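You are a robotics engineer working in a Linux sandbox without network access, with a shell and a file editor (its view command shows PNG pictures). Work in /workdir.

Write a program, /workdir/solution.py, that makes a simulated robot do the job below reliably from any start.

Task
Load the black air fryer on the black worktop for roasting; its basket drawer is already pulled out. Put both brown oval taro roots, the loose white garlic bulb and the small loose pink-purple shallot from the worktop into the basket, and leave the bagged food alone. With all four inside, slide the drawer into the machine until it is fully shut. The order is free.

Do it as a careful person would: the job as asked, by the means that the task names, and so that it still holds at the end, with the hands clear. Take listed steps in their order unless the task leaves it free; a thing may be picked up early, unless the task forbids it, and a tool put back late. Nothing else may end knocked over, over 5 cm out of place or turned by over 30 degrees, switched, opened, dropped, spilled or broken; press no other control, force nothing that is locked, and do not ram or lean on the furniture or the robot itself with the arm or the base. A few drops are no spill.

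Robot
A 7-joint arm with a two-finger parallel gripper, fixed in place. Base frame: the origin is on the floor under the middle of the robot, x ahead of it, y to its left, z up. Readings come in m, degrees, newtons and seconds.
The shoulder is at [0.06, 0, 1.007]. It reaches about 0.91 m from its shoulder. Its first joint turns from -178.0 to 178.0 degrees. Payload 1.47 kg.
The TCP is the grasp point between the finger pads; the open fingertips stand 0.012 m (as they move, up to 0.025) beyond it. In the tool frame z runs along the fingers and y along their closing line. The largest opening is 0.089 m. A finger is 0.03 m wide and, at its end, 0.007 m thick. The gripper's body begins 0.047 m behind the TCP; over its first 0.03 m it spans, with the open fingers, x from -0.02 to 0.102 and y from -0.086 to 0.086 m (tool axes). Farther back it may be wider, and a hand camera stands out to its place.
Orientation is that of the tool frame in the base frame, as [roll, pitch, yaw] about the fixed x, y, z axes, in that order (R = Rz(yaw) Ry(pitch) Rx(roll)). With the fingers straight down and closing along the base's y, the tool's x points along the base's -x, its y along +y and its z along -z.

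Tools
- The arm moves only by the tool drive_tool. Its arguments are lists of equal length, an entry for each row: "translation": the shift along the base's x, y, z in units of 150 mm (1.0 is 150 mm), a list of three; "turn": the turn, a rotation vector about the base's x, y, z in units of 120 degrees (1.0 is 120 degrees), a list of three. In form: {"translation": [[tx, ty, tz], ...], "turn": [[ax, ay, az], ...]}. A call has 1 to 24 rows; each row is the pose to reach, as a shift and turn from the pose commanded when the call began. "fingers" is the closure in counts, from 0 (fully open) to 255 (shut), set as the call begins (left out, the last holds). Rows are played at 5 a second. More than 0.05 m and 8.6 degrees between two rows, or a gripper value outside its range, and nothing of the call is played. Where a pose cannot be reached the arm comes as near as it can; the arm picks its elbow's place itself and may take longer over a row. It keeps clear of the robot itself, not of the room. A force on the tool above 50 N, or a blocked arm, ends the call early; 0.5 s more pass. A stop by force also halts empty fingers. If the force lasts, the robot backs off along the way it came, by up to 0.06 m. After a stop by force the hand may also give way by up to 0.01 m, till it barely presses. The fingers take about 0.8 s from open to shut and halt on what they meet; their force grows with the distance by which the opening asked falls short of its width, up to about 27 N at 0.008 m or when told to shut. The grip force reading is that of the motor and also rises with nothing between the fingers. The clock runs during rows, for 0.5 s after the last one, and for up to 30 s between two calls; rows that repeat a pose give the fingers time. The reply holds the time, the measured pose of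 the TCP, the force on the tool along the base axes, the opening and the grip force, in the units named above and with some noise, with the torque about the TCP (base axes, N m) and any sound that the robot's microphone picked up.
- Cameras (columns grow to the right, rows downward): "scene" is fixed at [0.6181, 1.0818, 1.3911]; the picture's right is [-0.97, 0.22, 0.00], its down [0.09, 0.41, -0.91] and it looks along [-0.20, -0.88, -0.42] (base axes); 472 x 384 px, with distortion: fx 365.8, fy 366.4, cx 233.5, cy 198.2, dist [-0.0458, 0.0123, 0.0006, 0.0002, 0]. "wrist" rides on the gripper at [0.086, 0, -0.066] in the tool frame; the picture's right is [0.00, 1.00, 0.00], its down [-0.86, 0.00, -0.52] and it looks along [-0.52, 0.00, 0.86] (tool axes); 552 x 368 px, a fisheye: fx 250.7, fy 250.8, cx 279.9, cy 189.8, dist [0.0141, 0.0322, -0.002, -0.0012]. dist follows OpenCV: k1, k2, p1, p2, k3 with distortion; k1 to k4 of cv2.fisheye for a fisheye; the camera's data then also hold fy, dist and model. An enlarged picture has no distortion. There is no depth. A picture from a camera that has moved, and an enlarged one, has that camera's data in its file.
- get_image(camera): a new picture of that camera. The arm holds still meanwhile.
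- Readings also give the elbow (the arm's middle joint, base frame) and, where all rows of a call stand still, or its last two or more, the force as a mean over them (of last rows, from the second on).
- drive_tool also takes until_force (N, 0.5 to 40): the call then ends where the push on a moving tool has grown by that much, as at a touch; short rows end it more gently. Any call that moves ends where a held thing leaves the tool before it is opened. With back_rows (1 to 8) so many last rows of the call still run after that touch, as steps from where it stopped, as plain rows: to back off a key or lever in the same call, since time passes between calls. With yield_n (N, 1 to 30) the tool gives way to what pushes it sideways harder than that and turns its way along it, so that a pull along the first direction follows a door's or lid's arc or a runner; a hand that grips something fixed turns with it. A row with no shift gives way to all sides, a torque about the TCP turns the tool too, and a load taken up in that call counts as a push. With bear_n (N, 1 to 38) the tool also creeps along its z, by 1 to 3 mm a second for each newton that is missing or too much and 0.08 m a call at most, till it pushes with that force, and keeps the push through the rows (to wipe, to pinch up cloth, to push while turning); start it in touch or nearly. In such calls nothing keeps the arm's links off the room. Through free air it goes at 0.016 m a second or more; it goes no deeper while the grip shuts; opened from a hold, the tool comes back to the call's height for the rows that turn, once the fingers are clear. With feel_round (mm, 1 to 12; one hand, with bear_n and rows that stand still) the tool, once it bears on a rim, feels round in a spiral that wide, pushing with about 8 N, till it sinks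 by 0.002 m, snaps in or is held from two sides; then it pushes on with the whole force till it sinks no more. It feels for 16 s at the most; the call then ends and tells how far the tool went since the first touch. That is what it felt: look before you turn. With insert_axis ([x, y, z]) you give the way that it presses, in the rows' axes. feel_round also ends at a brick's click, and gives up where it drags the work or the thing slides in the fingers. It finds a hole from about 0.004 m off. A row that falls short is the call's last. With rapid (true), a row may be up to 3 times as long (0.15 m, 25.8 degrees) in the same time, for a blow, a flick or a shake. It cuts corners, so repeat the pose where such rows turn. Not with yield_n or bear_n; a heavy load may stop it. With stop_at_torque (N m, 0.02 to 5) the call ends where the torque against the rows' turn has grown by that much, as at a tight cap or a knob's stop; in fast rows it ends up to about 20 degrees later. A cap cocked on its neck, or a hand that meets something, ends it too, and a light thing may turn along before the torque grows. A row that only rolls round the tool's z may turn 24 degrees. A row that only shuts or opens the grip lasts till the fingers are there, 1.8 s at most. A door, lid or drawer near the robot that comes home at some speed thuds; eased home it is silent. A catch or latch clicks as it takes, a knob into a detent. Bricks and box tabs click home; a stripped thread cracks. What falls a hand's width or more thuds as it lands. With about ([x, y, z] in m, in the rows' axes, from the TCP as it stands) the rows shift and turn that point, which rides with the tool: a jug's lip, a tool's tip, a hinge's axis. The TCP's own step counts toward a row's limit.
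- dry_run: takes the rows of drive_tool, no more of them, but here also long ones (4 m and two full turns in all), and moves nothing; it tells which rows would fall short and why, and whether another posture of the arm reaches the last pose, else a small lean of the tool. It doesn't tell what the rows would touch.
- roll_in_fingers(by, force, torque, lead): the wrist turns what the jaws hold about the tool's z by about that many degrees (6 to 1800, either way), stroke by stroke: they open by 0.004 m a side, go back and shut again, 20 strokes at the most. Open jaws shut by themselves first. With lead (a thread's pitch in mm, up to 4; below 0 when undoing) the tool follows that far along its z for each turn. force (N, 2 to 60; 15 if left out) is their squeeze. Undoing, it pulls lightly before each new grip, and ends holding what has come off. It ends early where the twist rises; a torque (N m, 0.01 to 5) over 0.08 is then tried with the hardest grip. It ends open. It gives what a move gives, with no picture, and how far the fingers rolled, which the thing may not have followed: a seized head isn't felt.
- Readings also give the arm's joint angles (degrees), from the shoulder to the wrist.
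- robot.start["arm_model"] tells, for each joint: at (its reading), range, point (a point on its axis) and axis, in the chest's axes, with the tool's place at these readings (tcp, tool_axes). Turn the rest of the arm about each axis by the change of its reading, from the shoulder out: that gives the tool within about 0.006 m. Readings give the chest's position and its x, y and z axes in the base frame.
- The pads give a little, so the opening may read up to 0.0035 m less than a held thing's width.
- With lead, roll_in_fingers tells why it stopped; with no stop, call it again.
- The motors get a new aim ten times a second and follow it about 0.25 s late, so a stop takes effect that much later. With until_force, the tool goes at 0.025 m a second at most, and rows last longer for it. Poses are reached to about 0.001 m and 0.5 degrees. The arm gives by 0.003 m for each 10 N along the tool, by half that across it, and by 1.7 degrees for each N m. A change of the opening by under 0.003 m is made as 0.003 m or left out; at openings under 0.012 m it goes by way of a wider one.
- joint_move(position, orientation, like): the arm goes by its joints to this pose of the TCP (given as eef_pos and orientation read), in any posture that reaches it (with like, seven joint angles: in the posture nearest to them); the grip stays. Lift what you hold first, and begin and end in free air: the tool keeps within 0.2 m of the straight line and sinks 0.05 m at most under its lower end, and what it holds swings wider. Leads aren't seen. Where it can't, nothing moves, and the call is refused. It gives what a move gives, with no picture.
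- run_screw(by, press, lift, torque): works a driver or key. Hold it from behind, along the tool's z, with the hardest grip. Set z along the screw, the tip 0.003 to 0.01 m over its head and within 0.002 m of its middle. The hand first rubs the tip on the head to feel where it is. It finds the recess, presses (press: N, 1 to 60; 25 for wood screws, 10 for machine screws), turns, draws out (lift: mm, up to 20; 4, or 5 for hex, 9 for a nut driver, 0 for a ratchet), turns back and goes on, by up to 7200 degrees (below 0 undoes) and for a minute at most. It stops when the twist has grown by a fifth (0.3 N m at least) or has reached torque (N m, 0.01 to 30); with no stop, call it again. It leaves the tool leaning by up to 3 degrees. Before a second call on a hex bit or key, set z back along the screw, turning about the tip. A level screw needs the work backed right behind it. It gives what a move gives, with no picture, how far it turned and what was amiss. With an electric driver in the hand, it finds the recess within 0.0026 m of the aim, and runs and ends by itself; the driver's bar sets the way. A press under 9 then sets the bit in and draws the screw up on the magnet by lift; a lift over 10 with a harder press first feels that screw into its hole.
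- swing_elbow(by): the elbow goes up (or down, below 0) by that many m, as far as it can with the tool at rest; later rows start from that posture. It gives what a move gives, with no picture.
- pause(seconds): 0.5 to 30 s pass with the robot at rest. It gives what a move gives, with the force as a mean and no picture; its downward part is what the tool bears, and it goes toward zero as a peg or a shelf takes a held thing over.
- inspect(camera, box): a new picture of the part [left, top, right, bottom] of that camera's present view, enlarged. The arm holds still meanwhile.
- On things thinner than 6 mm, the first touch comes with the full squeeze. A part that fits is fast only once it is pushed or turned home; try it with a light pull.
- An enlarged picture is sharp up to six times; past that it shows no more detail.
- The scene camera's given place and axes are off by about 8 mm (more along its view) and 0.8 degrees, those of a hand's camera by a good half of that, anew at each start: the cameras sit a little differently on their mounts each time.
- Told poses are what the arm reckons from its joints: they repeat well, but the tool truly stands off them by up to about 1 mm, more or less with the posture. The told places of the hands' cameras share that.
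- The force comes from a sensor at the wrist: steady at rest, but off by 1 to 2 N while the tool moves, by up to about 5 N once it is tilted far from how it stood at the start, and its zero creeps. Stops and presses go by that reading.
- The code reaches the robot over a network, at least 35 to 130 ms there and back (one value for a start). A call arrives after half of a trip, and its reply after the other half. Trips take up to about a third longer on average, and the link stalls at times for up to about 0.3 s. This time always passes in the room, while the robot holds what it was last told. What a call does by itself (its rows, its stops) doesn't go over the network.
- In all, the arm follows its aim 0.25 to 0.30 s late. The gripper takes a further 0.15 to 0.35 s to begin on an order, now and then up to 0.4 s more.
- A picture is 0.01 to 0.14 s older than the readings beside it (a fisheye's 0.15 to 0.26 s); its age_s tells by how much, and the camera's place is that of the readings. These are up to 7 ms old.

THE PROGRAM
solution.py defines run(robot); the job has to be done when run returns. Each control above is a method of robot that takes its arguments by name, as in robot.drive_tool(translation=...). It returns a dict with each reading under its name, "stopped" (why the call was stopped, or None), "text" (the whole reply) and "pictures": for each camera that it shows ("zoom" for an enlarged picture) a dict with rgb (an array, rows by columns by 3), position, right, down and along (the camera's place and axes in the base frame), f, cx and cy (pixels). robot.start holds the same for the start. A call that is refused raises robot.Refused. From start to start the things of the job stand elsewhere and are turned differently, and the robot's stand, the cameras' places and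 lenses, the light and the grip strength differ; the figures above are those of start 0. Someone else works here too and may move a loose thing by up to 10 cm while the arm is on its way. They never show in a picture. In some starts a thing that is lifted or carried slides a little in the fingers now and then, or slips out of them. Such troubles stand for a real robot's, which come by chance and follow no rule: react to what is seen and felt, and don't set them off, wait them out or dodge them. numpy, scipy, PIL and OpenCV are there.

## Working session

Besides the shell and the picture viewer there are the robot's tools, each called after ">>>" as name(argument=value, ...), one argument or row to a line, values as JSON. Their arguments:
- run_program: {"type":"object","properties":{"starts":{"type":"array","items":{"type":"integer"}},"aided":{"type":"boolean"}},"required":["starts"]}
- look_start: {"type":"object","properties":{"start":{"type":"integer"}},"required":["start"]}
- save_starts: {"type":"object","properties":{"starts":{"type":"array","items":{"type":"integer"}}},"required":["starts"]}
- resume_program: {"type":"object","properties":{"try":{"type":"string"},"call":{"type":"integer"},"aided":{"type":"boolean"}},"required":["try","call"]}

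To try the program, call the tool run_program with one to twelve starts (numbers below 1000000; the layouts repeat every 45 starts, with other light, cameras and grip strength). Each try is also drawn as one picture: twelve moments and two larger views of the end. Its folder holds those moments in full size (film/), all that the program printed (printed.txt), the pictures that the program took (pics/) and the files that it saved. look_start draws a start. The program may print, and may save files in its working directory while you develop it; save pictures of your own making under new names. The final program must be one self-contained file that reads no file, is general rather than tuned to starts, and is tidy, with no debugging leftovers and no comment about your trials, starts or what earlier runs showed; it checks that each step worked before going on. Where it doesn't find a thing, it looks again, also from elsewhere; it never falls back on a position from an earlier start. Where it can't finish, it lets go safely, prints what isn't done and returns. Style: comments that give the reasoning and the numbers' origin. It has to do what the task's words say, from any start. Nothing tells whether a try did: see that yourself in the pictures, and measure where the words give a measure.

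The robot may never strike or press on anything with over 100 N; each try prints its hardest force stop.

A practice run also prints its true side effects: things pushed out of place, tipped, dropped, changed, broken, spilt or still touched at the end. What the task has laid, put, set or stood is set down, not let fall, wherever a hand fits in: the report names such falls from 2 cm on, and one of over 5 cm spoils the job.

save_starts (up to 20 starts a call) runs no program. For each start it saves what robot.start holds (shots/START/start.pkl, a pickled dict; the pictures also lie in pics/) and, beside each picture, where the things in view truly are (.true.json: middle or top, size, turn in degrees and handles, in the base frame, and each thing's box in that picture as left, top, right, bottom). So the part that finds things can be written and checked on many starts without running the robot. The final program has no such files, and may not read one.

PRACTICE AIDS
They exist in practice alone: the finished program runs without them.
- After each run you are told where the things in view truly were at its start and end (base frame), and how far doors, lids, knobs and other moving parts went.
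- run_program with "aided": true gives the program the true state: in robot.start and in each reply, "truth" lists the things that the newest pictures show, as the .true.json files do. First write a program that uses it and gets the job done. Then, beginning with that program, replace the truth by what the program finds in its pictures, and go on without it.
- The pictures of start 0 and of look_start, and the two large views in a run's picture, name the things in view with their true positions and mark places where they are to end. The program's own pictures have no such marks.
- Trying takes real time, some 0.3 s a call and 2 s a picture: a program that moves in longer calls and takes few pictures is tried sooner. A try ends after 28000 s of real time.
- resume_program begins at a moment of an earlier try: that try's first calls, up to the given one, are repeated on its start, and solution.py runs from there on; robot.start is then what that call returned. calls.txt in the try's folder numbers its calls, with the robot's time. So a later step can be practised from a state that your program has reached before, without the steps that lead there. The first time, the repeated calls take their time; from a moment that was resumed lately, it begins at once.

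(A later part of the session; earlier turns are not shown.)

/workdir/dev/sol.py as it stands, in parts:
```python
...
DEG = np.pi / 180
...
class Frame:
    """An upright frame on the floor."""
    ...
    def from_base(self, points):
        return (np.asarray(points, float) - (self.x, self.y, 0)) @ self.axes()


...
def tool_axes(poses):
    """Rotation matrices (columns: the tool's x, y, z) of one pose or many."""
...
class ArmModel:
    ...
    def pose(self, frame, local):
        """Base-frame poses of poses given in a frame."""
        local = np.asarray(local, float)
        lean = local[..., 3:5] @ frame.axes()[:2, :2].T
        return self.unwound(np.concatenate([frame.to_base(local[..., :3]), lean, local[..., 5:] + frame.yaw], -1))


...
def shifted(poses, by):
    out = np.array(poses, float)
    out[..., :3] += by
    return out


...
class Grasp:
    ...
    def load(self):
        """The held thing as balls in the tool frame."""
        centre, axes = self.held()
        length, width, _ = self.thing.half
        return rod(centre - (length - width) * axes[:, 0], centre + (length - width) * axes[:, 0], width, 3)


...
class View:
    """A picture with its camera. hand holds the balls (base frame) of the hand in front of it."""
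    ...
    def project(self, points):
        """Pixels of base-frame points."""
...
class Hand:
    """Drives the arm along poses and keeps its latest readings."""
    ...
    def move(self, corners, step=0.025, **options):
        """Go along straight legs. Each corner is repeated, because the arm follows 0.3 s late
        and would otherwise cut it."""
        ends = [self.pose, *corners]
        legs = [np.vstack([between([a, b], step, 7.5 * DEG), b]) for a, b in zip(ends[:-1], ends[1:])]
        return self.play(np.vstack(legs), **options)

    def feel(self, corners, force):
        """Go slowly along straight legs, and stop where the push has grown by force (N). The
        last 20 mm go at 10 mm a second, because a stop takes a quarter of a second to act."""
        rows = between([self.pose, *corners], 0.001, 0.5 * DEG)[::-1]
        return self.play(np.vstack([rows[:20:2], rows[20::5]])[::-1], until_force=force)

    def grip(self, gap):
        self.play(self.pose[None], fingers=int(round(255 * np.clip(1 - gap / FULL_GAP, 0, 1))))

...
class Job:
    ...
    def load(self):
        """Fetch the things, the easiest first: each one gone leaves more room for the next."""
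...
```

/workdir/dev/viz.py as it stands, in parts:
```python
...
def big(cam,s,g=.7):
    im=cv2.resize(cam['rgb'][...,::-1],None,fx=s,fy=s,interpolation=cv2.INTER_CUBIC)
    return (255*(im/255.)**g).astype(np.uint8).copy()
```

```bash
cd /workdir; cat dev/p5_things.py dev/p6_hand.py; cat dev/common.py dev/trough.py dev/brief.py dev/lastbasket.py dev/viz.py
```

```text
# ---------------------------------------------------------------------------------------------
# Finding the loose things
# ---------------------------------------------------------------------------------------------
# Logarithms of red over green and of green over blue, which shade doesn't change and the
# cameras' colour casts shift by 0.05; and the least red of a lit face over that of the black ground.
COLOURS = {"taro root": (0.24, 0.35, 2.0), "garlic bulb": (0.07, 0.08, 3.4), "shallot": (0.54, 0.13, 2.4)}

# Of its outline a thing in full view matches 0.8 or more, one half in shade 0.65, and a look-alike
# such as the lamp's glare on the worktop 0.55 at most.
WHOLE_MATCH, SURE_MATCH, PART_MATCH = 0.8, 0.6, 0.2


def ground_red(world, view):
    """How red the black ground is at each pixel: 35 on the lit worktop, 10 by the basket's walls."""
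    red = np.full(view.rgb.shape[:2], 35.0)
    worktop = world.on_worktop(view.on_level(view.pixels, WORKTOP_Z))
    basket = world.in_basket(view.on_level(view.pixels, BASKET_RIM))
    if worktop.any():
        red[worktop] = np.clip(np.median(view.rgb[worktop, 0]), 20, 35)
    if basket.any():
        near = cv2.medianBlur(view.rgb[..., 0].copy(), 75)[basket]      # twice a thing's width
        red[basket] = np.clip(near, 8, np.median(view.rgb[basket, 0]) + 1)
    return red


def likeness(view, kind, ground):
    """From 0 to 1 for each pixel: how like that kind's colour it is."""
    *ratios, lit = COLOURS[kind]
    rgb = cv2.GaussianBlur(view.rgb.astype(np.float32), (0, 0), 0.7) + 2
    off = np.linalg.norm(-np.diff(np.log(rgb)) - ratios, axis=-1)
    bright = 2 * rgb[..., 0] / (lit * ground) - 1
    return np.float32(np.clip(2 - off / 0.13, 0, 1) * np.clip(bright, 0, 1) * view.open_view)


def rims(view, fits, half, z):
    """Outlines of ellipsoids at (x, y, heading) as the camera sees them: centres and spokes."""
    centres = np.c_[fits[:, :2], np.full(len(fits), z)]
    shapes = Rotation.from_rotvec(fits[:, 2:] * (0, 0, 1)).as_matrix() * half      # of a unit ball
    sight = unit(np.linalg.solve(shapes, (centres - view.position)[..., None])[..., 0])
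    across = unit(np.cross(sight, (1, 0, 0)))
    angles = np.arange(36)[:, None] * 10 * DEG
    ring = np.cos(angles) * across[:, None] + np.sin(angles) * np.cross(sight, across)[:, None]
    return centres[:, None], ring @ shapes.transpose(0, 2, 1)


def fit_thing(view, image, kind, place):
    """The thing whose outline best follows the edge of its colour near a place; and the share
    of that outline which is like it inside and unlike it outside."""
    half = np.array(HALF_SIZE[kind])

    def score(fits):
        centres, spokes = rims(view, fits, half, place[2])
        inside, outside = (sum(view.sample(image, centres + scale * spokes) for scale in scales)
                           for scales in ((0.6, 0.75, 0.9), (1.1, 1.2, 1.3)))
        return (inside - outside).mean(1) / 3

    trials = np.c_[np.tile(place[:2], (12, 1)), np.arange(12) * 15 * DEG]
    fit, match = climb(score, trials[np.argmax(score(trials))], (0.005, 0.005, 20 * DEG), 6, 64)
    # Shade takes the colour from one side, so centre the outline on the steepest step all round.
    centres, spokes = rims(view, fit[None], half, place[2])
    scales = np.linspace(0.8, 1.35, 34)
    profiles = view.sample(view.log_colour, centres + scales[:, None, None] * spokes)
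    edge = scales[np.linalg.norm(np.gradient(profiles, axis=0), axis=-1).argmax(0)]
    shift = 2 * ndimage.median_filter(edge, 5, mode="wrap") @ spokes[0] / len(edge)
    return Thing(kind, view.on_level(view.project(centres[0, 0] + shift), place[2]), fit[2]), match


def resting_place(world, view, pixel, kind):
    """Where a thing that shows at this pixel lies, or None if the pixel shows clutter or floor."""
    height = HALF_SIZE[kind][2]
    place = view.on_level(pixel, BASKET_FLOOR + height)
    if not world.in_basket(place):
        place = view.on_level(pixel, WORKTOP_Z + height)
        if not world.on_worktop(place):
            return None
    # The clutter's shapes are generous, so a line of sight may graze them.
    return place if world.sight(view.position, place) > -0.004 else None


def find_things(world, view):
    """The loose things that a view shows, each with its match, the best first."""
    found, ground = [], ground_red(world, view)
    for kind, half in HALF_SIZE.items():
        # Try the middles of those patches of its colour which are about as wide as the kind is.
        image = likeness(view, kind, ground)
        depth = cv2.distanceTransform(np.uint8(image > 0.5), cv2.DIST_L2, 5)
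        peaks = (depth >= 3) & (depth == ndimage.maximum_filter(depth, 9))
        pixels, depth = view.pixels[peaks], depth[peaks]
        ranges = np.linalg.norm(view.on_level(pixels, WORKTOP_Z + half[2]) - view.position, axis=-1)
        for size, pixel in sorted(zip(depth * ranges / view.focal[0] / half[1], pixels), key=lambda p: -p[0]):
            place = resting_place(world, view, pixel, kind) if 0.35 < size < 1.6 else None
            if place is not None and not any(thing.same_as(Thing(kind, place)) for thing, _ in found):
                found.append(fit_thing(view, image, kind, place))
    return [(thing, match) for thing, match in sorted(found, key=lambda entry: -entry[1])
            if resting_place(world, view, view.project(thing.centre), thing.kind) is not None]


def from_above(view, thing):
    """Flatter views see a thing's shaded side, and see it at the picture's dim edge."""
    return unit(view.position - thing.centre)[2] > np.sin(45 * DEG)


def in_sight(world, view, thing):
    """Whether a view would show a thing that lies where it is believed to."""
    centres, spokes = rims(view, np.r_[thing.centre[:2], thing.heading][None], thing.half, thing.centre[2])
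    line = np.linspace(view.position, thing.centre, 48)
    others = replace(world, things=[other for other in world.things if not other.same_as(thing)])
    return (from_above(view, thing) and view.sample(view.open_view, centres + spokes).mean() > 0.9
            and others.distance(line).min() > 0.008)


def things_after(world, view):
    """What is known of the things after a view. Someone may have moved any of them."""
    found, claims = find_things(world, view), []
    for thing in world.things:
        seen, match = next((entry for entry in found if entry[0].same_as(thing)), (None, 0))
        if match > PART_MATCH or not in_sight(world, view, thing):
            # A part of an outline tells that a thing is still there, but hardly just where.
            whole = match > WHOLE_MATCH or match > SURE_MATCH and in_sight(world, view, seen)
            claims.append((seen if whole else thing, max(match, WHOLE_MATCH)))
    # The basket holds no look-alikes, and its walls may shade most of a thing.
    claims += [(seen, match) for seen, match in found
               if match > (PART_MATCH if world.in_basket(seen.centre) and from_above(view, seen) else SURE_MATCH)]
    # Where a kind has too many, what is out of sight on the worktop is the likeliest to have moved.
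    known = []
    for thing, _ in sorted(claims, key=lambda claim: (-claim[1], not world.in_basket(claim[0].centre))):
        if thing.kind in world.lacking(known) and not any(thing.same_as(other) for other in known):
            known.append(thing)
    return known


def measure_mount(world, views):
    """How the wrist camera truly sits: so that views from all sides agree on where things lie."""
    things, sightings = [], []
    for view in views:
        for seen, match in find_things(world, view):
            if match > WHOLE_MATCH:
                if not any(thing.same_as(seen) for thing in things):
                    things.append(seen)
                index = next(k for k, thing in enumerate(things) if thing.same_as(seen))
                sightings.append((view, index, view.project(seen.centre)))
    # The mount is told to about 5 mm and half a degree; an outline's middle shows to half a pixel.
    doubt = np.r_[0.004, 0.004, 0.007, np.full(3, 0.5 * DEG), np.full(2 * len(things), 0.03)]

    def misses(guess):
        mount, shifts = np.split(guess * doubt, [6])
        for view in views:
            view.remount(mount)
        pixels = [view.project(things[k].centre + (*shifts[2 * k:2 * k + 2], 0)) - pixel
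                  for view, k, pixel in sightings]
        return np.r_[guess, np.ravel(pixels) / 0.5]

    return (optimize.least_squares(misses, np.zeros(len(doubt)), loss="soft_l1").x * doubt)[:6]


# ---------------------------------------------------------------------------------------------
# Moving
# ---------------------------------------------------------------------------------------------
SHIFT_UNIT, TURN_UNIT = 0.15, 120 * DEG
MOST_ROWS = 20          # of 8 degrees each: a call's turn then stays under half a turn


class Hand:
    """Drives the arm along poses and keeps its latest readings."""

    def __init__(self, robot):
        self.robot, self.arm = robot, ArmModel(robot.start)
        self.mount, self.sounds = np.zeros(6), ""
        self.take_note(robot.start)

    def take_note(self, reading):
        self.reading, self.gap = reading, reading["finger_gap"]
        axes = Rotation.from_euler("xyz", reading["orientation"], degrees=True).as_matrix()
        lean = -axes[:2, 2] / np.sinc(np.arccos(np.clip(-axes[2, 2], -1, 1)) / np.pi)
        turn = axes.T @ tool_axes([0, 0, 0, *lean, 0])
        pose = np.r_[reading["eef_pos"], lean, np.arctan2(turn[1, 0], turn[0, 0])]
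        self.pose = self.arm.unwound(pose, reading["joint angles"][6] * DEG)

    def play(self, rows, **options):
        """Play poses as rows, and keep what was heard. True if the hand got to the last one."""
        self.sounds = ""
        for part in np.array_split(rows, -(-len(rows) // MOST_ROWS)):
            turns = Rotation.from_matrix(tool_axes(part) @ tool_axes(self.pose).T).as_rotvec()
            self.take_note(self.robot.drive_tool(translation=((part[:, :3] - self.pose[:3]) / SHIFT_UNIT).tolist(),
                                                 turn=(turns / TURN_UNIT).tolist(), **options))
            self.sounds += self.reading.get("heard", "")
            miss = part[-1] - self.pose
            if self.reading["stopped"] or np.linalg.norm(miss[:3]) > 0.004 or np.linalg.norm(miss[3:]) > 3 * DEG:
                return False
        return True

    def move(self, corners, step=0.025, **options):
        """Go along straight legs. Each corner is repeated, because the arm follows 0.3 s late
        and would otherwise cut it."""
        ends = [self.pose, *corners]
        legs = [np.vstack([between([a, b], step, 7.5 * DEG), b]) for a, b in zip(ends[:-1], ends[1:])]
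        return self.play(np.vstack(legs), **options)

    def feel(self, corners, force):
        """Go slowly along straight legs, and stop where the push has grown by force (N). The
        last 20 mm go at 10 mm a second, because a stop takes a quarter of a second to act."""
        rows = between([self.pose, *corners], 0.001, 0.5 * DEG)[::-1]
        return self.play(np.vstack([rows[:20:2], rows[20::5]])[::-1], until_force=force)

    def grip(self, gap):
        self.play(self.pose[None], fingers=int(round(255 * np.clip(1 - gap / FULL_GAP, 0, 1))))

    def raise_elbow(self):
        """Long moves let the elbow drift aside, where the plans don't expect it."""
        self.take_note(self.robot.swing_elbow(by=0.3))

    def view(self, reply=None):
        """The wrist camera's view in a reply, or else a new one."""
        reply = reply or self.robot.get_image(camera="wrist")
        return View(reply["pictures"]["wrist"], np.column_stack(hand_balls(self.pose, self.gap)), self.mount)


import sys,time,pickle,json; sys.path.insert(0,'/workdir/dev'); sys.path.insert(0,'/workdir')
import os,glob
os.chdir('/workdir')
src=''.join(open(f).read() for f in sorted(glob.glob('/workdir/dev/p[0-9]_*.py')))
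open('/workdir/dev/sol.py','w').write(src)
from sol import *
from summ import things,frame
def world_of(s):
    d=pickle.load(open(f'/workdir/shots/{s}/start.pkl','rb'))
    O,F,now=frame(s); fr=Frame(O[0],O[1],np.arctan2(F[1,0],F[0,0]))
    room=Frame(O[0],O[1],round(fr.yaw/(np.pi/4))*np.pi/4)
    th=[Thing(t['name'],np.array(t['centre']),t['yaw']*DEG) for t in things(s) if t['name'] in WANTED]
    return World(ArmModel(d),fr,room,0.2,th),d
from common import *
from multiprocessing import Pool
class R: pass
def one(s):
    d=pickle.load(open(f'shots/{s}/start.pkl','rb')); r=R(); r.start=d; h=Hand(r)
    fit=rough_fit([View(d['pictures']['scene']),h.view(d)])
    try: O,F,now=frame(s)
    except IndexError: O,F,now=frame(s%45)
    e=(fit[:2]-O[:2])@F[:2,:2]; yaw=wrap(fit[2]-np.arctan2(F[1,0],F[0,0]))/DEG
    W=World(h.arm,Frame(*fit[:3]),Frame(*fit[:3]),.2); T=World(h.arm,Frame(O[0],O[1],np.arctan2(F[1,0],F[0,0])),Frame(O[0],O[1],np.arctan2(F[1,0],F[0,0])),now)
    route,room=plan_route(W,h.pose,h.arm.pose(W.fryer,FRONT_VIEW),FULL_GAP)
    true=T.clearance(between([h.pose,*route],.01,.1),FULL_GAP).min() if route else -1
    return s,*(e*1000),yaw,room*1000,true*1000,now*1000
S=sorted(int(x) for x in os.listdir('shots') if os.path.exists(f'shots/{x}/start.pkl'))
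with Pool(2) as p: A=np.array(p.map(one,S))
np.set_printoptions(suppress=True,precision=1); print(len(A),'s, a, l, yaw, room, true room, opening'); print(A.min(0),A.max(0),A.std(0),sep='\n'); print(A[np.argsort(A[:,5])[:5]])
print(A[np.argsort(-np.hypot(A[:,1],A[:,2]))[:8]]); print(A[np.argsort(A[:,6])[:4]])
import sys,re,glob
# anomalies only
for d in sorted(glob.glob(f'/workdir/runs/{sys.argv[1]}_start*'),key=lambda f:int(f.split('start')[1])):
    if len(sys.argv)>2 and d.split('start')[1] not in sys.argv[2:]: continue
    print('==',d.split('/')[-1]); L=open(d+'/debug.txt').read().splitlines(); o=''
    for l in L:
        t=l.split(']')[0][1:]
        if ' view' in l: continue
        if ' survey ' in l: o+=l.split('] ',1)[1].split(' room ')[0]+' '+re.search(r'\] (0\.\d+) mount',l).group(1)+'; '
        elif ' aim ' in l:
            m=re.search(r'aim (\w).* room0 (-?\d+) (?:room (-?\d+) .*pose \[(.*?)\] moved \[(.*?)\]|None)',l)
            if m.group(3) is None: o+=f'\n  {t} AIM-LOST {m.group(1)} '
            else:
                p=[float(x) for x in m.group(4).split()]; mv=(sum(float(x)**2 for x in m.group(5).split()))**.5
                o+=f'\n  {t} {m.group(1)} room {m.group(2)}/{m.group(3)} lean {(p[3]**2+p[4]**2)**.5:.0f} mv {mv:.0f} '
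        elif ' take ' in l: o+=l.split('] ',1)[1].replace('take True gap','gap')+' '
        elif ' set_down True' in l: o+='put '
        elif ' short ' in l:
            m=re.search(r"short (\{.*?\}) at \[(.*?)\] goal \[(.*?)\]",l); a,g=[[float(x) for x in m.group(k).split()] for k in (2,3)]
            if "': 3}" in m.group(1) and 'touch' in l and a[2]-g[2]<16: o+=f'touch{a[2]-g[2]-10:+.0f} '
            elif "': 12}" in m.group(1) and 'click' in l: o+=f'\n  click {a[0]:.0f} '
            else: o+='\n    !'+re.sub(r' +',' ',l)+' '
        elif ' tight ' in l: o+='tight'+l.split('route ')[1].split(' to')[0]+' '
        elif ' end' in l: o+=t
        else: o+=re.sub(r'(\.\d{4})\d+',r'\1',l.split('] ',1)[1])+' '
    print(o)
from common import *
from viz import big
ims=[]
for d in sorted(glob.glob(f'/workdir/runs/{sys.argv[1]}_start*'),key=lambda f:int(f.split('start')[1])):
    L=pickle.load(open(d+'/log.pkl','rb')); k=max(i for i,e in enumerate(L) if e['world'] and e['world']['opening']>.1)
    row=[]
    for e in (L[k],L[-1]):
        row.append(cv2.resize(big(e['picture'],1,.6)[:,60:500],None,fx=.62,fy=.62,interpolation=cv2.INTER_AREA))
    im=np.hstack(row); cv2.putText(im,d.split('start')[1],(5,20),0,.7,(0,0,255),2); ims.append(im)
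while len(ims)%3: ims.append(ims[0]*0)
cv2.imwrite('v/a.png',np.vstack([np.hstack(ims[i:i+3]) for i in range(0,len(ims),3)]))
import numpy as np, cv2, pickle
from scipy.spatial.transform import Rotation as Rot
def project(cam,P):
    d=np.asarray(P,float)-cam['position']
    x,y,z=d@cam['right'],d@cam['down'],d@cam['along']
    m=cam.get('model'); fy=cam.get('fy',cam['f'])
    if m=='fisheye':
        r=np.hypot(x,y)+1e-12; t=np.arctan2(r,z); k=cam['dist']; t2=t*t
        s=t*(1+t2*(k[0]+t2*(k[1]+t2*(k[2]+t2*k[3]))))/r; u,v=x*s,y*s
    else:
        u,v=x/z,y/z
        if m=='radial':
            k1,k2,p1,p2,k3=cam['dist']; r2=u*u+v*v; g=1+r2*(k1+r2*(k2+r2*k3))
            u,v=u*g+2*p1*u*v+p2*(r2+2*u*u),v*g+p1*(r2+2*v*v)+2*p2*u*v
    return np.stack([cam['cx']+cam['f']*u,cam['cy']+fy*v],-1)
def plane_view(cam,o,ex,ey,xr,yr,res,gamma=1,grid=0.02,lab=2):
    xs=np.arange(xr[0],xr[1],res); ys=np.arange(yr[0],yr[1],res)
    X,Y=np.meshgrid(xs,ys); P=np.array(o)+X[...,None]*np.array(ex)+Y[...,None]*np.array(ey)
    uv=project(cam,P).astype(np.float32)
    im=cv2.remap(cam['rgb'],uv[...,0],uv[...,1],cv2.INTER_CUBIC)[...,::-1]
    im=(255*(im/255.)**gamma).astype(np.uint8).copy()
    if grid:
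        ov=im.copy()
        for k in range(int(np.ceil(xr[0]/grid)),int(xr[1]/grid)+1):
            c=int(round((k*grid-xr[0])/res)); cv2.line(ov,(c,0),(c,im.shape[0]),(0,0,255) if k==0 else (0,200,0),1)
        for k in range(int(np.ceil(yr[0]/grid)),int(yr[1]/grid)+1):
            c=int(round((k*grid-yr[0])/res)); cv2.line(ov,(0,c),(im.shape[1],c),(0,0,255) if k==0 else (0,200,0),1)
        im=cv2.addWeighted(im,.65,ov,.35,0)
        for k in range(int(np.ceil(xr[0]/grid)),int(xr[1]/grid)+1):
            if k%lab==0: cv2.putText(im,'%d'%round(k*grid*1000),(int((k*grid-xr[0])/res)-10,10),0,.35,(0,255,255),1)
        for k in range(int(np.ceil(yr[0]/grid)),int(yr[1]/grid)+1):
            if k%lab==0: cv2.putText(im,'%d'%round(k*grid*1000),(0,int((k*grid-yr[0])/res)+3),0,.35,(0,255,255),1)
    return im
def rot(r): return Rot.from_euler('xyz',r['orientation'],degrees=True).as_matrix()
def corr(cam,x):
    c=dict(cam); M=np.c_[cam['right'],cam['down'],cam['along']]
    c['position']=cam['position']+M@x[:3]; M=M@Rot.from_rotvec(x[3:6]).as_matrix()
    c['right'],c['down'],c['along']=M.T
    return c
def poly(im,cam,P,col,s=1,closed=True,n=12):
    P=np.array(P,float)
    if closed: P=np.vstack([P,P[:1]])
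    Q=np.vstack([np.linspace(a,b,n) for a,b in zip(P[:-1],P[1:])])
    uv=(project(cam,Q)+.5)*s-.5
    cv2.polylines(im,[np.round(uv*16).astype(np.int32)],False,col,1,cv2.LINE_AA,4)
def box(im,cam,lo,hi,col,s=1,T=lambda p:p):
    (a,b,c),(d,e,f)=lo,hi
    for z in (c,f): poly(im,cam,T(np.array([[a,b,z],[d,b,z],[d,e,z],[a,e,z]])),col,s)
    for x,y in ((a,b),(d,b),(d,e),(a,e)): poly(im,cam,T(np.array([[x,y,c],[x,y,f]])),col,s,False)
def cyl(im,cam,c,r,zs,col,s=1,T=lambda p:p):
    t=np.linspace(0,2*np.pi,32)
    for z in zs: poly(im,cam,T(np.c_[c[0]+r*np.cos(t),c[1]+r*np.sin(t),z+0*t]),col,s,n=2)
def big(cam,s,g=.7):
    im=cv2.resize(cam['rgb'][...,::-1],None,fx=s,fy=s,interpolation=cv2.INTER_CUBIC)
    return (255*(im/255.)**g).astype(np.uint8).copy()
```

```bash
cd /workdir; ls runs | tail -20; ls runs/017_start1038; cat runs/017_start1038/debug.txt; cat runs/017_start138/debug.txt; cat runs/017_start1036/debug.txt
```

```text
013_start94
013_start95
014_start141
014_start142
014_start145
014_start147
014_start148
014_start149
017_start1016
017_start1026
017_start1030
017_start1036
017_start1037
017_start1038
017_start1039
017_start138
017_start150
017_start153
017_start161
017_start169
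calls.txt
debug.txt
film
film.png
log.pkl
pics
printed.txt
solution.py
[25]   view6 t(518,331) g(590,336) t(536,430) open 0.200
[25]   view6 t(518,333) t(539,429) s(545,232) g(590,333) open 0.200
[25]   view6 t(539,427) s(546,232) t(518,333) g(589,333) open 0.200
[25]   view6 g(588,334) t(539,428) s(545,232) t(520,333) open 0.200
[25] survey [547.   90.2  -0.4] room [547.3  90.2  -0.2] 0.2 mount [-1.   1.4  7.8] [ 0.3  0.  -0.2]
[35]   view7 t(518,332) t(538,429) s(545,232) g(590,333) open 0.200
[40]   view8 t(541,428) t(520,333) s(548,229) g(590,333) open 0.200
[40] aim taro root room0 20 room 17 width 46 pose [ -9. 338. 846.   0.   0. 153.] moved [ 2.4 -0.3]
[52] take True gap 0.0445
[66]   short {'until_force': 3} at [-28. -62. 877.  -6.  11. 119.] goal [-27. -62. 865.  -6.  11. 119.] F [0.4, -0.1, 0.7] gap 0.0445 stopped in row 14: touch  []
[72] set_down True [-27. -62. 875.  -6.  11. 119.] {}
[76]   view9 t(518,332) tB(520,24) g(590,336) s(548,229) open 0.200
[81]   view10 t(518,332) s(545,232) g(590,333) tB(520,24) open 0.200
[86]   view11 t(520,333) s(547,232) g(592,334) tB(520,24) open 0.200
[86] aim garlic bulb room0 16 room 17 width 46 pose [ 42. 244. 850.  -6.  -1. 142.] moved [2.5 0.6]
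[98] take True gap 0.0448
[111]   short {'until_force': 3} at [ 21.  30. 880. -20.  -0. 150.] goal [ 21.  30. 872. -20.   0. 150.] F [0.5, -0.1, 0.9] gap 0.0448 stopped in row 17: touch  []
[116] set_down True [ 21.  30. 882. -20.   0. 150.] {}
[121]   view12 t(518,332) tB(521,25) gB(575,117) s(547,232) open 0.200
[126]   view13 t(518,333) s(545,232) tB(521,25) gB(575,117) open 0.200
[132]   view14 t(520,333) s(547,232) tB(521,25) gB(575,117) open 0.200
[132] aim taro root room0 62 room 60 width 46 pose [-29. 242. 847.  -1.  -1.  86.] moved [2.4 0.1]
[144] take True gap 0.0456
[157]   short {'until_force': 3} at [-31.  63. 878. -12. -18.  51.] goal [-32.  63. 868. -12. -18.  51.] F [0.1, -0.3, 0.1] gap 0.0452 stopped in row 16: touch  []
[162] set_down True [-32.  63. 878. -12. -18.  51.] {}
[169]   view15 tB(524,155) tB(520,25) gB(575,117) s(547,232) open 0.200
[174]   view16 s(546,232) tB(519,20) tB(524,155) gB(575,117) open 0.200
[180]   view17 s(548,232) tB(519,20) tB(524,155) gB(575,117) open 0.200
[180] aim shallot room0 2 room 2 width 32 pose [ -3. 144. 853.  -8.   8.  90.] moved [ 2.2 -0.5]
[185]   short {'until_force': 4} at [ -8. 148. 881.  -9.   8.  90.] goal [ -3. 144. 853.  -8.   8.  90.] F [0.7, -0.1, 1.2] gap 0.0521 stopped in row 10: touch  []
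[187] take False gap 0.0521
[192]   view18 s(545,232) tB(519,20) tB(524,155) gB(575,117) open 0.200
[206]   view19 tB(524,156) tB(519,20) gB(575,117) s(545,232) open 0.200
[206] aim shallot room0 1 room 1 width 32 pose [ -5. 144. 851.  -6.   7. -91.] moved [0. 0.]
[212]   short {'until_force': 4} at [ -8. 148. 880.  -6.   7. -90.] goal [ -5. 144. 851.  -6.   7. -91.] F [0.5, 1.0, 0.0] gap 0.0521 stopped in row 11: touch  []
[213] take False gap 0.0521
[227]   view20 s(545,232) tB(524,156) tB(519,20) gB(575,117) open 0.200
[231] end
[25]   view6 t(520,329) g(591,333) t(539,427) open 0.198
[25]   view6 t(519,331) t(540,427) s(546,231) g(591,332) open 0.198
[25]   view6 t(540,427) g(591,332) t(519,333) s(546,231) open 0.198
[25]   view6 t(542,426) g(591,332) t(522,331) s(548,232) open 0.198
[25] survey [546.6  90.1   0.4] room [547.6  90.2  -0.4] 0.198 mount [-3.5  2.3 -9.5] [ 0.4 -0.5 -0.3]
[35]   view7 t(540,427) t(519,331) g(591,332) s(547,231) open 0.198
[40]   view8 t(541,427) t(520,333) s(547,231) g(591,332) open 0.198
[40] aim taro root room0 19 room 18 width 46 pose [ -3. 337. 846.  -0.  -0. 151.] moved [0.7 0.2]
[52] take True gap 0.0445
[66]   short {'until_force': 3} at [-26. -57. 877.  -6.  11. 118.] goal [-26. -57. 865.  -6.  11. 118.] F [0.3, -0.2, 0.2] gap 0.0445 stopped in row 14: touch  []
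[71] set_down True [-26. -57. 875.  -6.  11. 118.] {}
[76]   view9 t(520,329) tB(523,28) g(591,333) s(547,231) open 0.200
[81]   view10 t(519,331) s(546,231) g(591,332) tB(522,23) open 0.200
[87]   view11 t(521,331) s(548,232) g(593,333) tB(522,23) open 0.200
[87] aim garlic bulb room0 16 room 18 width 46 pose [ 46. 241. 850.  -6.  -4. 144.] moved [1.7 0.9]
[98] take True gap 0.0445
[110]   short {'until_force': 3} at [ 20.  30. 881. -20.   0. 150.] goal [ 21.  30. 872. -20.   0. 150.] F [-0.1, -0.5, -0.1] gap 0.0445 stopped in row 15: touch  []
[115] set_down True [ 21.  30. 882. -20.   0. 150.] {}
[119]   view12 t(520,329) tB(523,28) gB(571,115) s(548,232) open 0.200
[124]   view13 t(519,331) s(546,231) tB(521,23) gB(571,115) open 0.200
[129]   view14 t(521,332) tB(521,23) gB(571,115) s(546,231) open 0.200
[129] aim taro root room0 58 room 56 width 46 pose [-24. 242. 846.   0.  -1.  89.] moved [1.9 0.7]
[140] take True gap 0.0456
[157]   short {'until_force': 3} at [-29.  57. 879. -11. -11. -52.] goal [-29.  57. 871. -11. -11. -52.] F [0.1, -0.1, 0.6] gap 0.0456 stopped in row 16: touch  []
[161] set_down True [-29.  57. 881. -11. -11. -52.] {}
[172]   view15 tB(511,150) tB(524,27) gB(571,115) s(546,231) open 0.200
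[177]   view16 s(546,231) tB(511,150) tB(524,27) gB(571,115) open 0.200
[183]   view17 s(548,231) tB(511,150) tB(524,27) gB(571,115) open 0.200
[183] aim shallot room0 1 room 2 width 29 pose [ -1. 144. 853. -10.   8.  90.] moved [1.6 0.4]
[188]   short {'until_force': 4} at [ -6. 148. 882.  -9.   8.  90.] goal [ -1. 144. 853. -10.   8.  90.] F [1.2, -0.2, 1.4] gap 0.048 stopped in row 11: touch  []
[190] take False gap 0.048
[196]   view18 s(547,231) tB(511,150) tB(524,27) gB(571,115) open 0.200
[200] end
[22] end
```

```bash
cd /workdir; tail -32 runs/017_start1038/calls.txt | cut -c1-260; grep -n "shallot" runs/*_start48/debug.txt runs/*_start3/debug.txt runs/*_start93/debug.txt -A2 2>/dev/null | cut -c1-250; cat dev/explib.py | head -60
```

```text
89 172.8 s drive_tool
90 173.7 s swing_elbow
91 173.8 s get_image
92 175.6 s drive_tool
93 178.8 s drive_tool
94 180.1 s swing_elbow
95 180.2 s get_image
96 181.4 s drive_tool
97 182.6 s drive_tool
98 185.3 s drive_tool
99 186.9 s drive_tool
100 190.1 s drive_tool
101 191.6 s drive_tool
102 192.5 s swing_elbow
103 192.7 s get_image
104 194.5 s drive_tool
105 198.2 s drive_tool
106 201.9 s drive_tool
107 205.4 s drive_tool
108 206.5 s swing_elbow
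109 206.6 s get_image
110 207.7 s drive_tool
111 208.9 s drive_tool
112 211.7 s drive_tool
113 213.4 s drive_tool
114 217.2 s drive_tool
115 220.9 s drive_tool
116 224.3 s drive_tool
117 225.8 s drive_tool
118 226.8 s swing_elbow
119 226.9 s get_image
120 230.8 s drive_tool
runs/011_start48/debug.txt:29:[195] aim shallot room0 -0 room -0 width 30 pose [  0. 143. 853.  -9.   7.  88.] moved [1.3 0.5]
runs/011_start48/debug.txt-30-[200]   short {'until_force': 4} at [ -4. 147. 882.  -9.   7.  88.] goal [  0. 143. 853.  -9.   7.  88.] F [0.1, -0.1, 1.2] gap 0.052 stopped in row 10: touch  []
runs/011_start48/debug.txt-31-[202] take False gap 0.052
--
runs/011_start48/debug.txt:34:[221] aim shallot room0 -2 room -1 width 32 pose [  1. 147. 850.  -2.  11. -79.] moved [0. 0.]
runs/011_start48/debug.txt-35-[228]   short {'until_force': 4} at [  1. 148. 854.  -2.  11. -79.] goal [  1. 147. 850.  -2.  11. -79.] F [-0.2, 0.8, -0.3] gap 0.052 stopped in row 20: touch  []
runs/011_start48/debug.txt-36-[232] take True gap 0.0312
import numpy as np, pickle
from scipy.spatial.transform import Rotation as Rot
def Rz(d): return Rot.from_euler('z',d,degrees=True).as_matrix()
def Ry(d): return Rot.from_euler('y',d,degrees=True).as_matrix()
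def Rx(d): return Rot.from_euler('x',d,degrees=True).as_matrix()
DOWN=np.diag([-1.,1,-1])
class Arm:
    def __init__(s,robot):
        s.r=robot; s.last=robot.start; s.log=[]
    def pose(s):
        return np.array(s.last['eef_pos']),Rot.from_euler('xyz',s.last['orientation'],degrees=True).as_matrix()
    def go(s,p,R=None,step=0.04,**kw):
        while True:
            p0,R0=s.pose()
            if R is None: R=R0
            d=np.array(p)-p0; rv=Rot.from_matrix(R@R0.T).as_rotvec(degrees=True)
            n=max(1,int(np.ceil(max(np.linalg.norm(d)/step,np.linalg.norm(rv)/8))))
            m=min(n,23)
            f=list((np.arange(m)+1)/n); f.append(f[-1])
            s.last=s.r.drive_tool(translation=[(d*k/0.15).tolist() for k in f],turn=[(rv*k/120).tolist() for k in f],**kw)
            print('go',np.round(p,3),'->',s.last['eef_pos'],s.last['orientation'],s.last['joint angles'],s.last['force'],s.last['finger_gap'],s.last['stopped'],list(s.last.get('pictures',{})))
            if m==n or s.last['stopped']: return s.last
    def shot(s,cam,box=None,tag=''):
        r=s.r.get_image(camera=cam) if box is None else s.r.inspect(camera=cam,box=[int(b) for b in box])
        s.log.append((tag,{k:v for k,v in r.items()},{k:v for k,v in s.last.items() if k!='pictures'}))
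        return r
    def save(s,name='log.pkl'):
        pickle.dump(s.log,open(name,'wb'))
def pin(cam,P):
    d=np.array(P)-cam['position']; z=d@cam['along']
    return np.array([cam['cx']+cam['f']*(d@cam['right'])/z,cam['cy']+cam['f']*(d@cam['down'])/z])
```

```bash
cd /workdir; export OMP_NUM_THREADS=1; python - <<'E'
import sys; sys.path.insert(0,'dev')
from common import *
from viz import big
L=pickle.load(open('runs/017_start1038/log.pkl','rb'))
cv2.imwrite('v/a.png',np.hstack([big(L[k]['picture'],1.6,.5) for k in (17,19)]))
E
```

```text
(no output)
```

View /workdir/v/a.png

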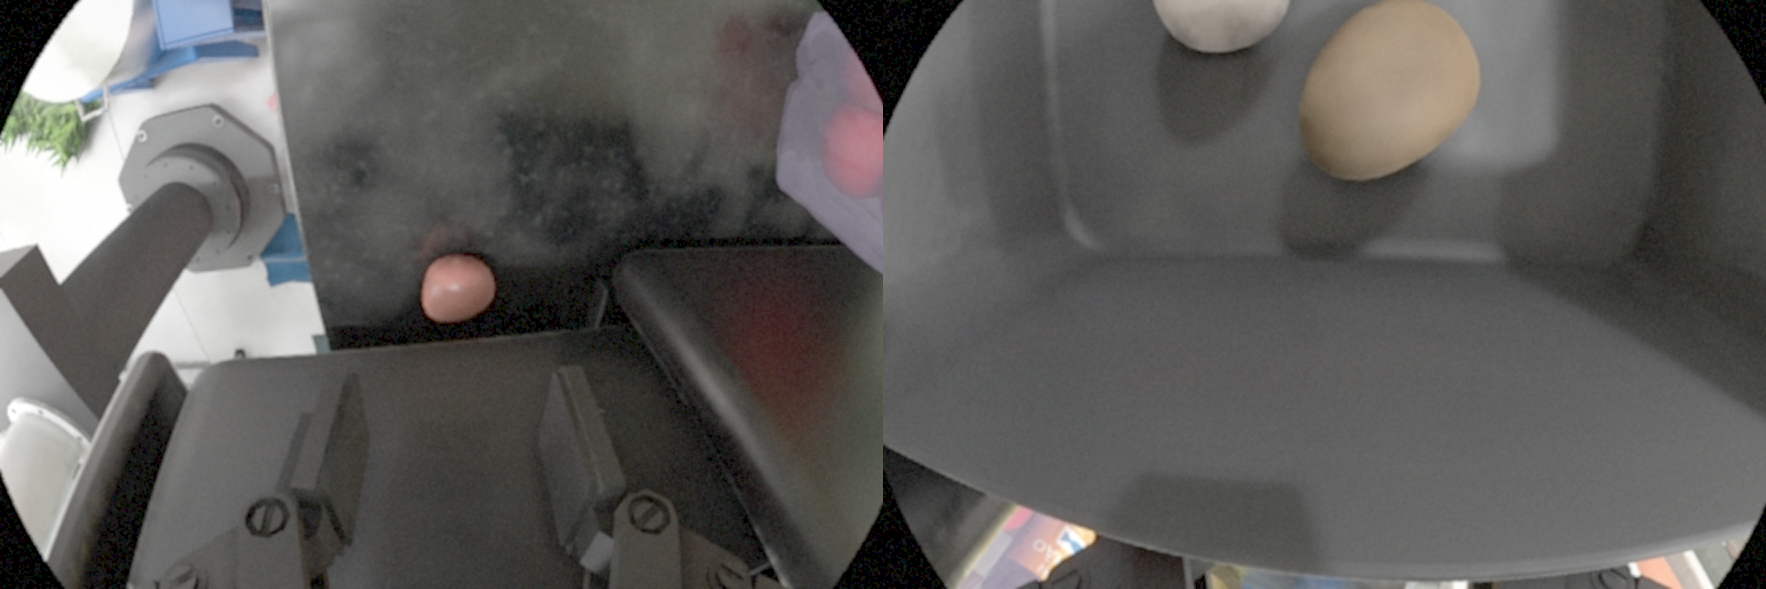

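```bash
cd /workdir; cp solution.py dev/solution_017.py; cat dev/sol.py > solution.py; cat >> solution.py <<'E'

def run(robot):
    import pickle
    np.set_printoptions(suppress=True, precision=4)
    robot.start.setdefault("arm_model", None)
    h = Hand(robot)
    def rd(tag):
        r = robot.pause(seconds=1.5); print(tag, r['eef_pos'], r['orientation'], r['force'], r['wrist_torque']); return r
    out = []
    p0 = h.pose.copy(); z = tool_axes(p0)[:, 2]
    h.move([shifted(p0, -0.01 * z)], 0.01); out.append(rd('free'))
    h.feel([shifted(p0, 0.02 * z)], 4); out.append(rd('4N'))
    h.feel([shifted(p0, 0.02 * z)], 8); out.append(rd('12N'))
    pics = [robot.get_image(camera='wrist')['pictures']['wrist']]
    s = robot.get_image(camera='scene')['pictures']['scene']; v = View(s); u = v.project(h.pose[:3] + (0, 0, 0.04))
    pics.append(robot.inspect(camera='scene', box=[int(u[0] - 45), int(u[1] - 40), int(u[0] + 45), int(u[1] + 40)])['pictures']['zoom'])
    h.move([shifted(p0, -0.02 * z)], 0.01)
    pickle.dump((out, pics), open('exp.pkl', 'wb'))
E
```

```text
(no output)
```

>>> resume_program(
  try="017_start1038",
  call=98,
)

```text
start 1038: the program ran to its end; ended at 198 s after 10 calls; force stops 0; side effects: none; picture: runs/018_start1038/film.png
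truly, at the start (base frame, m): taro root middle [0.52, 0.33, 0.841], turned -90.0 degrees; air fryer basket top [0.54, 0.09, 0.848], turned -90.0 degrees; taro root middle [0.539, 0.427, 0.841], turned 155.0 degrees; garlic bulb middle [0.591, 0.334, 0.837], turned 136.0 degrees; shallot middle [0.547, 0.232, 0.833], turned -144.0 degrees; air fryer drawer middle [0.458, 0.09, 0.911], slid to 0.2 (shut 0.0, open 0.2); air fryer heat dial middle [0.587, 0.142, 1.103], turned to 0.0 degrees (shut 0.0, open 230.0); air fryer timer dial middle [0.587, 0.038, 1.103], turned to 0.0 degrees (shut 0.0, open 240.0); air fryer middle [0.749, 0.09, 1.01], turned -90.0 degrees; rice cooker lid middle [0.595, -0.212, 1.004], turned -90.0 degrees
truly, at the end (base frame, m): shallot middle [0.547, 0.232, 0.833], turned -144.0 degrees; air fryer drawer middle [0.46, 0.09, 0.911], slid to 0.1978 (shut 0.0, open 0.2); bag of dried chillies middle [0.74, 0.329, 0.915], turned -90.0 degrees; air fryer heat dial middle [0.587, 0.142, 1.103], turned to 0.0 degrees (shut 0.0, open 230.0); air fryer timer dial middle [0.587, 0.038, 1.103], turned to 0.0 degrees (shut 0.0, open 240.0); oyster sauce bottle middle [0.771, 0.442, 0.91], turned -83.0 degrees; air fryer middle [0.749, 0.09, 1.01], turned -90.0 degrees; candied fruit tin middle [0.73, 0.57, 0.895], turned -80.0 degrees; bag of dried herbs middle [0.895, 0.39, 0.95], turned -90.0 degrees; bag of rice crackers middle [0.731, 0.57, 1.02], turned -80.0 degrees; bag of bags middle [0.449, 0.509, 0.601], turned -90.0 degrees; air fryer cord middle [0.968, 0.144, 0.981]
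truly, parts that move: air fryer drawer slides from 0 (shut) to 200 (open) mm: 200 at the start, 197.7 to 200 on the way, 197.8 at the end; air fryer heat dial turns from 0 (shut) to 230 (open) degrees: 0 at the start, 0 to 0 on the way, 0 at the end; air fryer timer dial turns from 0 (shut) to 240 (open) degrees: 0 at the start, 0 to 0 on the way, 0 at the end; rice cooker lever slides from 0 (shut) to 16 (open) mm: -0 at the start, -0 to -0 on the way, -0 at the end
free [0.5391, 0.2394, 0.8907] [171.3, 7.7, 88.9] [0.3, 0.1, 0.0] [0.01, 0.04, -0.02]
4N [0.5411, 0.2385, 0.881] [171.3, 7.8, 88.9] [0.0, 0.5, 1.5] [-0.07, 0.06, -0.03]
12N [0.5407, 0.2378, 0.8808] [171.5, 7.9, 88.9] [1.6, 1.1, 2.6] [-0.16, 0.22, -0.01]
```

```bash
cd /workdir; export OMP_NUM_THREADS=1; ls runs/018_start1038; python - <<'E'
import sys; sys.path.insert(0,'dev')
from common import *
from viz import big
out,pics=pickle.load(open('runs/018_start1038/exp.pkl','rb'))
a=big(pics[0],1.6,.5); b=big(pics[1],1,.6); b=cv2.resize(b,None,fx=a.shape[0]/b.shape[0],fy=a.shape[0]/b.shape[0])
cv2.imwrite('v/a.png',np.hstack([a,b]))
E
```

```text
calls.txt
exp.pkl
film
film.png
pics
printed.txt
solution.py
```

View /workdir/v/a.png

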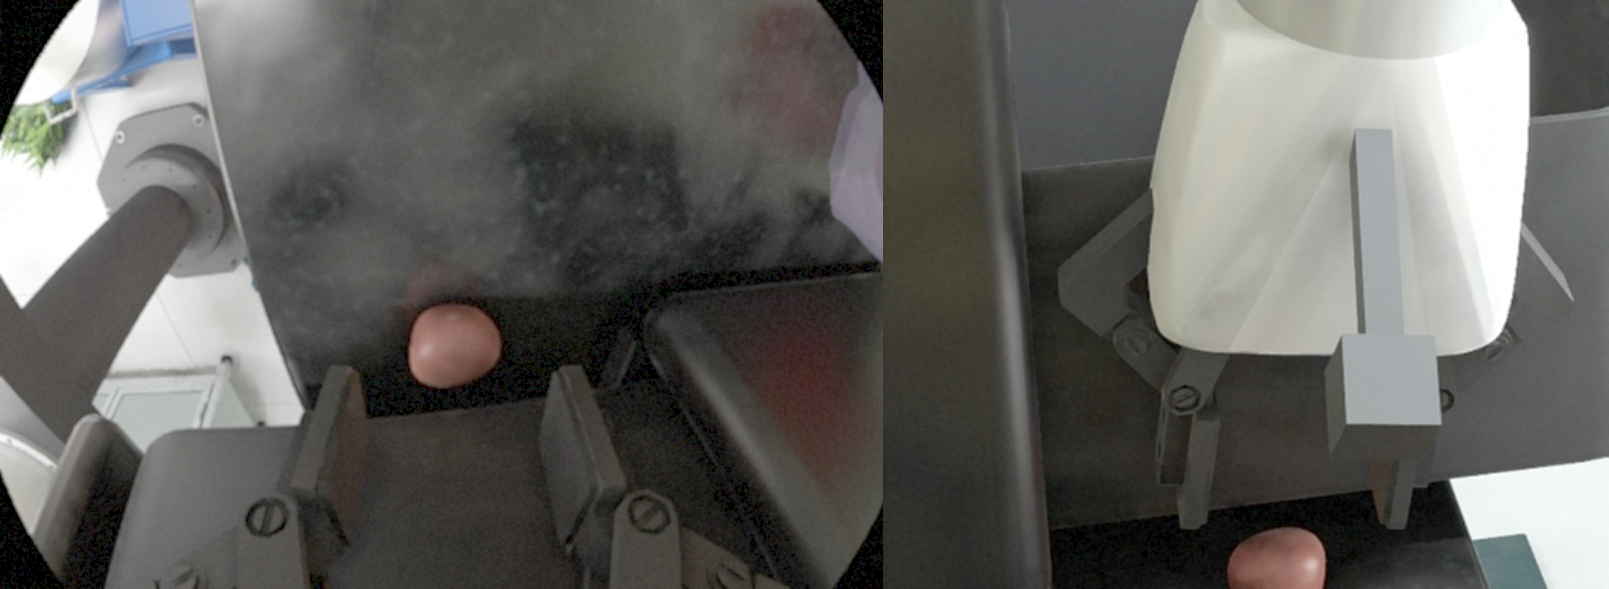

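```bash
cd /workdir; cat dev/sol.py > solution.py; cat >> solution.py <<'E'

def run(robot):
    np.set_printoptions(suppress=True, precision=1)
    h = Hand(robot); F = Frame(0.548, 0.09, 0)
    P = lambda a, l, z, spin, lean=0: h.arm.pose(F, (a, l, z, 0, lean * DEG, spin * DEG))
    loc = lambda: F.from_base(h.pose[:3]) * 1000
    h.move([P(-0.04, 0.19, 0.93, 90)], 0.01); h.grip(0.03)
    for z in (0.93, 0.91, 0.90, 0.89, 0.885, 0.88, 0.875, 0.87, 0.86, 0.85):
        h.move([P(-0.04, 0.19, z, 90)], 0.015); f0 = np.array(h.reading['force']); t0 = np.array(h.reading['wrist_torque'])
        h.feel([P(-0.04, 0.125, z, 90)], 3)
        print('spin 90', loc(), np.array(h.reading['force']) - f0, (np.array(h.reading['wrist_torque']) - t0) * 100)
        h.move([P(-0.04, 0.19, z, 90)], 0.015)
    # the wall low down, by the pad's edge
    for z in (0.87, 0.86, 0.853):
        h.move([P(-0.04, 0.17, z, 90, 25)], 0.015); f0 = np.array(h.reading['force'])
        h.feel([P(-0.04, 0.125, z, 90, 25)], 3)
        print('lean 25', loc(), np.array(h.reading['force']) - f0)
        h.move([P(-0.04, 0.17, z, 90, 25)], 0.015)
    h.move([P(-0.04, 0.19, 0.95, 90), P(-0.09, 0.19, 1.05, 90), P(-0.09, 0.19, 1.05, -90), P(-0.04, 0.175, 1.0, -90), P(-0.04, 0.175, 0.93, -90)], 0.02)
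    for z in (0.93, 0.91, 0.90, 0.89, 0.885, 0.88, 0.875, 0.87, 0.86):
        h.feel([P(-0.04, 0.172, z, -90)], 3); f0 = np.array(h.reading['force']); t0 = np.array(h.reading['wrist_torque'])
        if h.reading['stopped']: print('stopped going down', loc()); break
        h.feel([P(-0.04, 0.125, z, -90)], 3)
        print('spin -90', loc(), np.array(h.reading['force']) - f0, (np.array(h.reading['wrist_torque']) - t0) * 100)
        h.move([P(-0.04, 0.172, z, -90)], 0.015)
E
```

```text
(no output)
```

>>> resume_program(
  try="017_start1038",
  call=98,
)

```text
start 1038: the program ran to its end; ended at 303 s after 71 calls; force stops 0; side effects: none; picture: runs/019_start1038/film.png
truly, at the start (base frame, m): taro root middle [0.52, 0.33, 0.841], turned -90.0 degrees; air fryer basket top [0.54, 0.09, 0.848], turned -90.0 degrees; taro root middle [0.539, 0.427, 0.841], turned 155.0 degrees; garlic bulb middle [0.591, 0.334, 0.837], turned 136.0 degrees; shallot middle [0.547, 0.232, 0.833], turned -144.0 degrees; air fryer drawer middle [0.458, 0.09, 0.911], slid to 0.2 (shut 0.0, open 0.2); air fryer heat dial middle [0.587, 0.142, 1.103], turned to 0.0 degrees (shut 0.0, open 230.0); air fryer timer dial middle [0.587, 0.038, 1.103], turned to 0.0 degrees (shut 0.0, open 240.0); air fryer middle [0.749, 0.09, 1.01], turned -90.0 degrees; rice cooker lid middle [0.595, -0.212, 1.004], turned -90.0 degrees
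truly, at the end (base frame, m): taro root middle [0.525, 0.153, 0.869], turned -129.0 degrees; taro root middle [0.52, 0.025, 0.869], turned 126.0 degrees; shallot middle [0.549, 0.231, 0.833], turned -142.0 degrees; air fryer drawer middle [0.458, 0.09, 0.911], slid to 0.1999 (shut 0.0, open 0.2); bag of dried chillies middle [0.74, 0.329, 0.915], turned -90.0 degrees; air fryer heat dial middle [0.587, 0.142, 1.103], turned to 0.0 degrees (shut 0.0, open 230.0); oyster sauce bottle middle [0.771, 0.442, 0.91], turned -83.0 degrees; air fryer timer dial middle [0.587, 0.038, 1.103], turned to 0.0 degrees (shut 0.0, open 240.0); air fryer middle [0.748, 0.09, 1.01], turned -90.0 degrees; candied fruit tin middle [0.73, 0.57, 0.895], turned -80.0 degrees; bag of rice crackers middle [0.731, 0.57, 1.02], turned -80.0 degrees; bag of dried herbs middle [0.895, 0.39, 0.95], turned -90.0 degrees; rice sack middle [0.29, 0.54, 0.597], turned -90.0 degrees
truly, parts that move: air fryer drawer slides from 0 (shut) to 200 (open) mm: 200 at the start, 198.8 to 200 on the way, 199.9 at the end; air fryer heat dial turns from 0 (shut) to 230 (open) degrees: 0 at the start, 0 to 0 on the way, 0 at the end; air fryer timer dial turns from 0 (shut) to 240 (open) degrees: 0 at the start, 0 to 0 on the way, 0 at the end
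spin 90 [-40.5 141.2 929.3] [-0.5  0.8  0.2] [-2.  0.  1.]
spin 90 [-39.3 145.4 910.2] [ 0.   0.7 -0.2] [-6.  0. -2.]
spin 90 [-40.  147.9 900. ] [-0.1  0.6  0.1] [-5. -1.  0.]
spin 90 [-39.1 149.5 890.5] [0.2 0.5 0.4] [-3.  3.  0.]
spin 90 [-39.5 150.1 884.7] [ 0.   0.3 -0.2] [ 0.  0. -1.]
spin 90 [-39.6 180.2 880.7] [0.1 0.4 0.1] [-6.  3.  1.]
spin 90 [-39.9 179.7 874.3] [ 0.3  0.8 -0.3] [-7.  3.  2.]
spin 90 [-40.2 180.2 869.7] [-0.1  0.5  0.2] [-5.  0. -2.]
spin 90 [-39.8 180.  859.9] [ 0.   0.6 -0.5] [-4.  0.  0.]
spin 90 [-40.2 180.2 850.2] [0.4 0.8 0.2] [-7.  4.  2.]
lean 25 [-39.8 149.2 869.7] [-0.1  0.7  0. ]
lean 25 [-40.3 149.4 859.9] [-0.4  1.   0.1]
lean 25 [-39.9 146.3 853.7] [-0.7  0.8 -0.4]
spin -90 [-40.4 140.2 930.6] [-0.2  1.   0.2] [0. 1. 2.]
spin -90 [-39.7 153.4 909.9] [-0.2  0.7 -0.2] [-7. -3.  1.]
spin -90 [-40.4 154.1 900.6] [0.4 0.7 0.1] [-1.  3.  2.]
spin -90 [-40.2 155.2 889.8] [ 0.2  0.7 -0.2] [-5. -1.  1.]
spin -90 [-40.1 156.2 885.6] [0.4 0.6 0.1] [-2.  3.  3.]
spin -90 [-40.  156.6 880.3] [-0.4  0.3 -0.1] [-2. -5.  1.]
spin -90 [-39.4 156.5 874.6] [0.2 0.3 0. ] [0. 2. 1.]
spin -90 [-40.8 157.3 869.6] [0.  0.4 0. ] [-4. -1.  0.]
spin -90 [-39.6 158.3 860. ] [0.6 1.  0. ] [-12.   7.   1.]
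```

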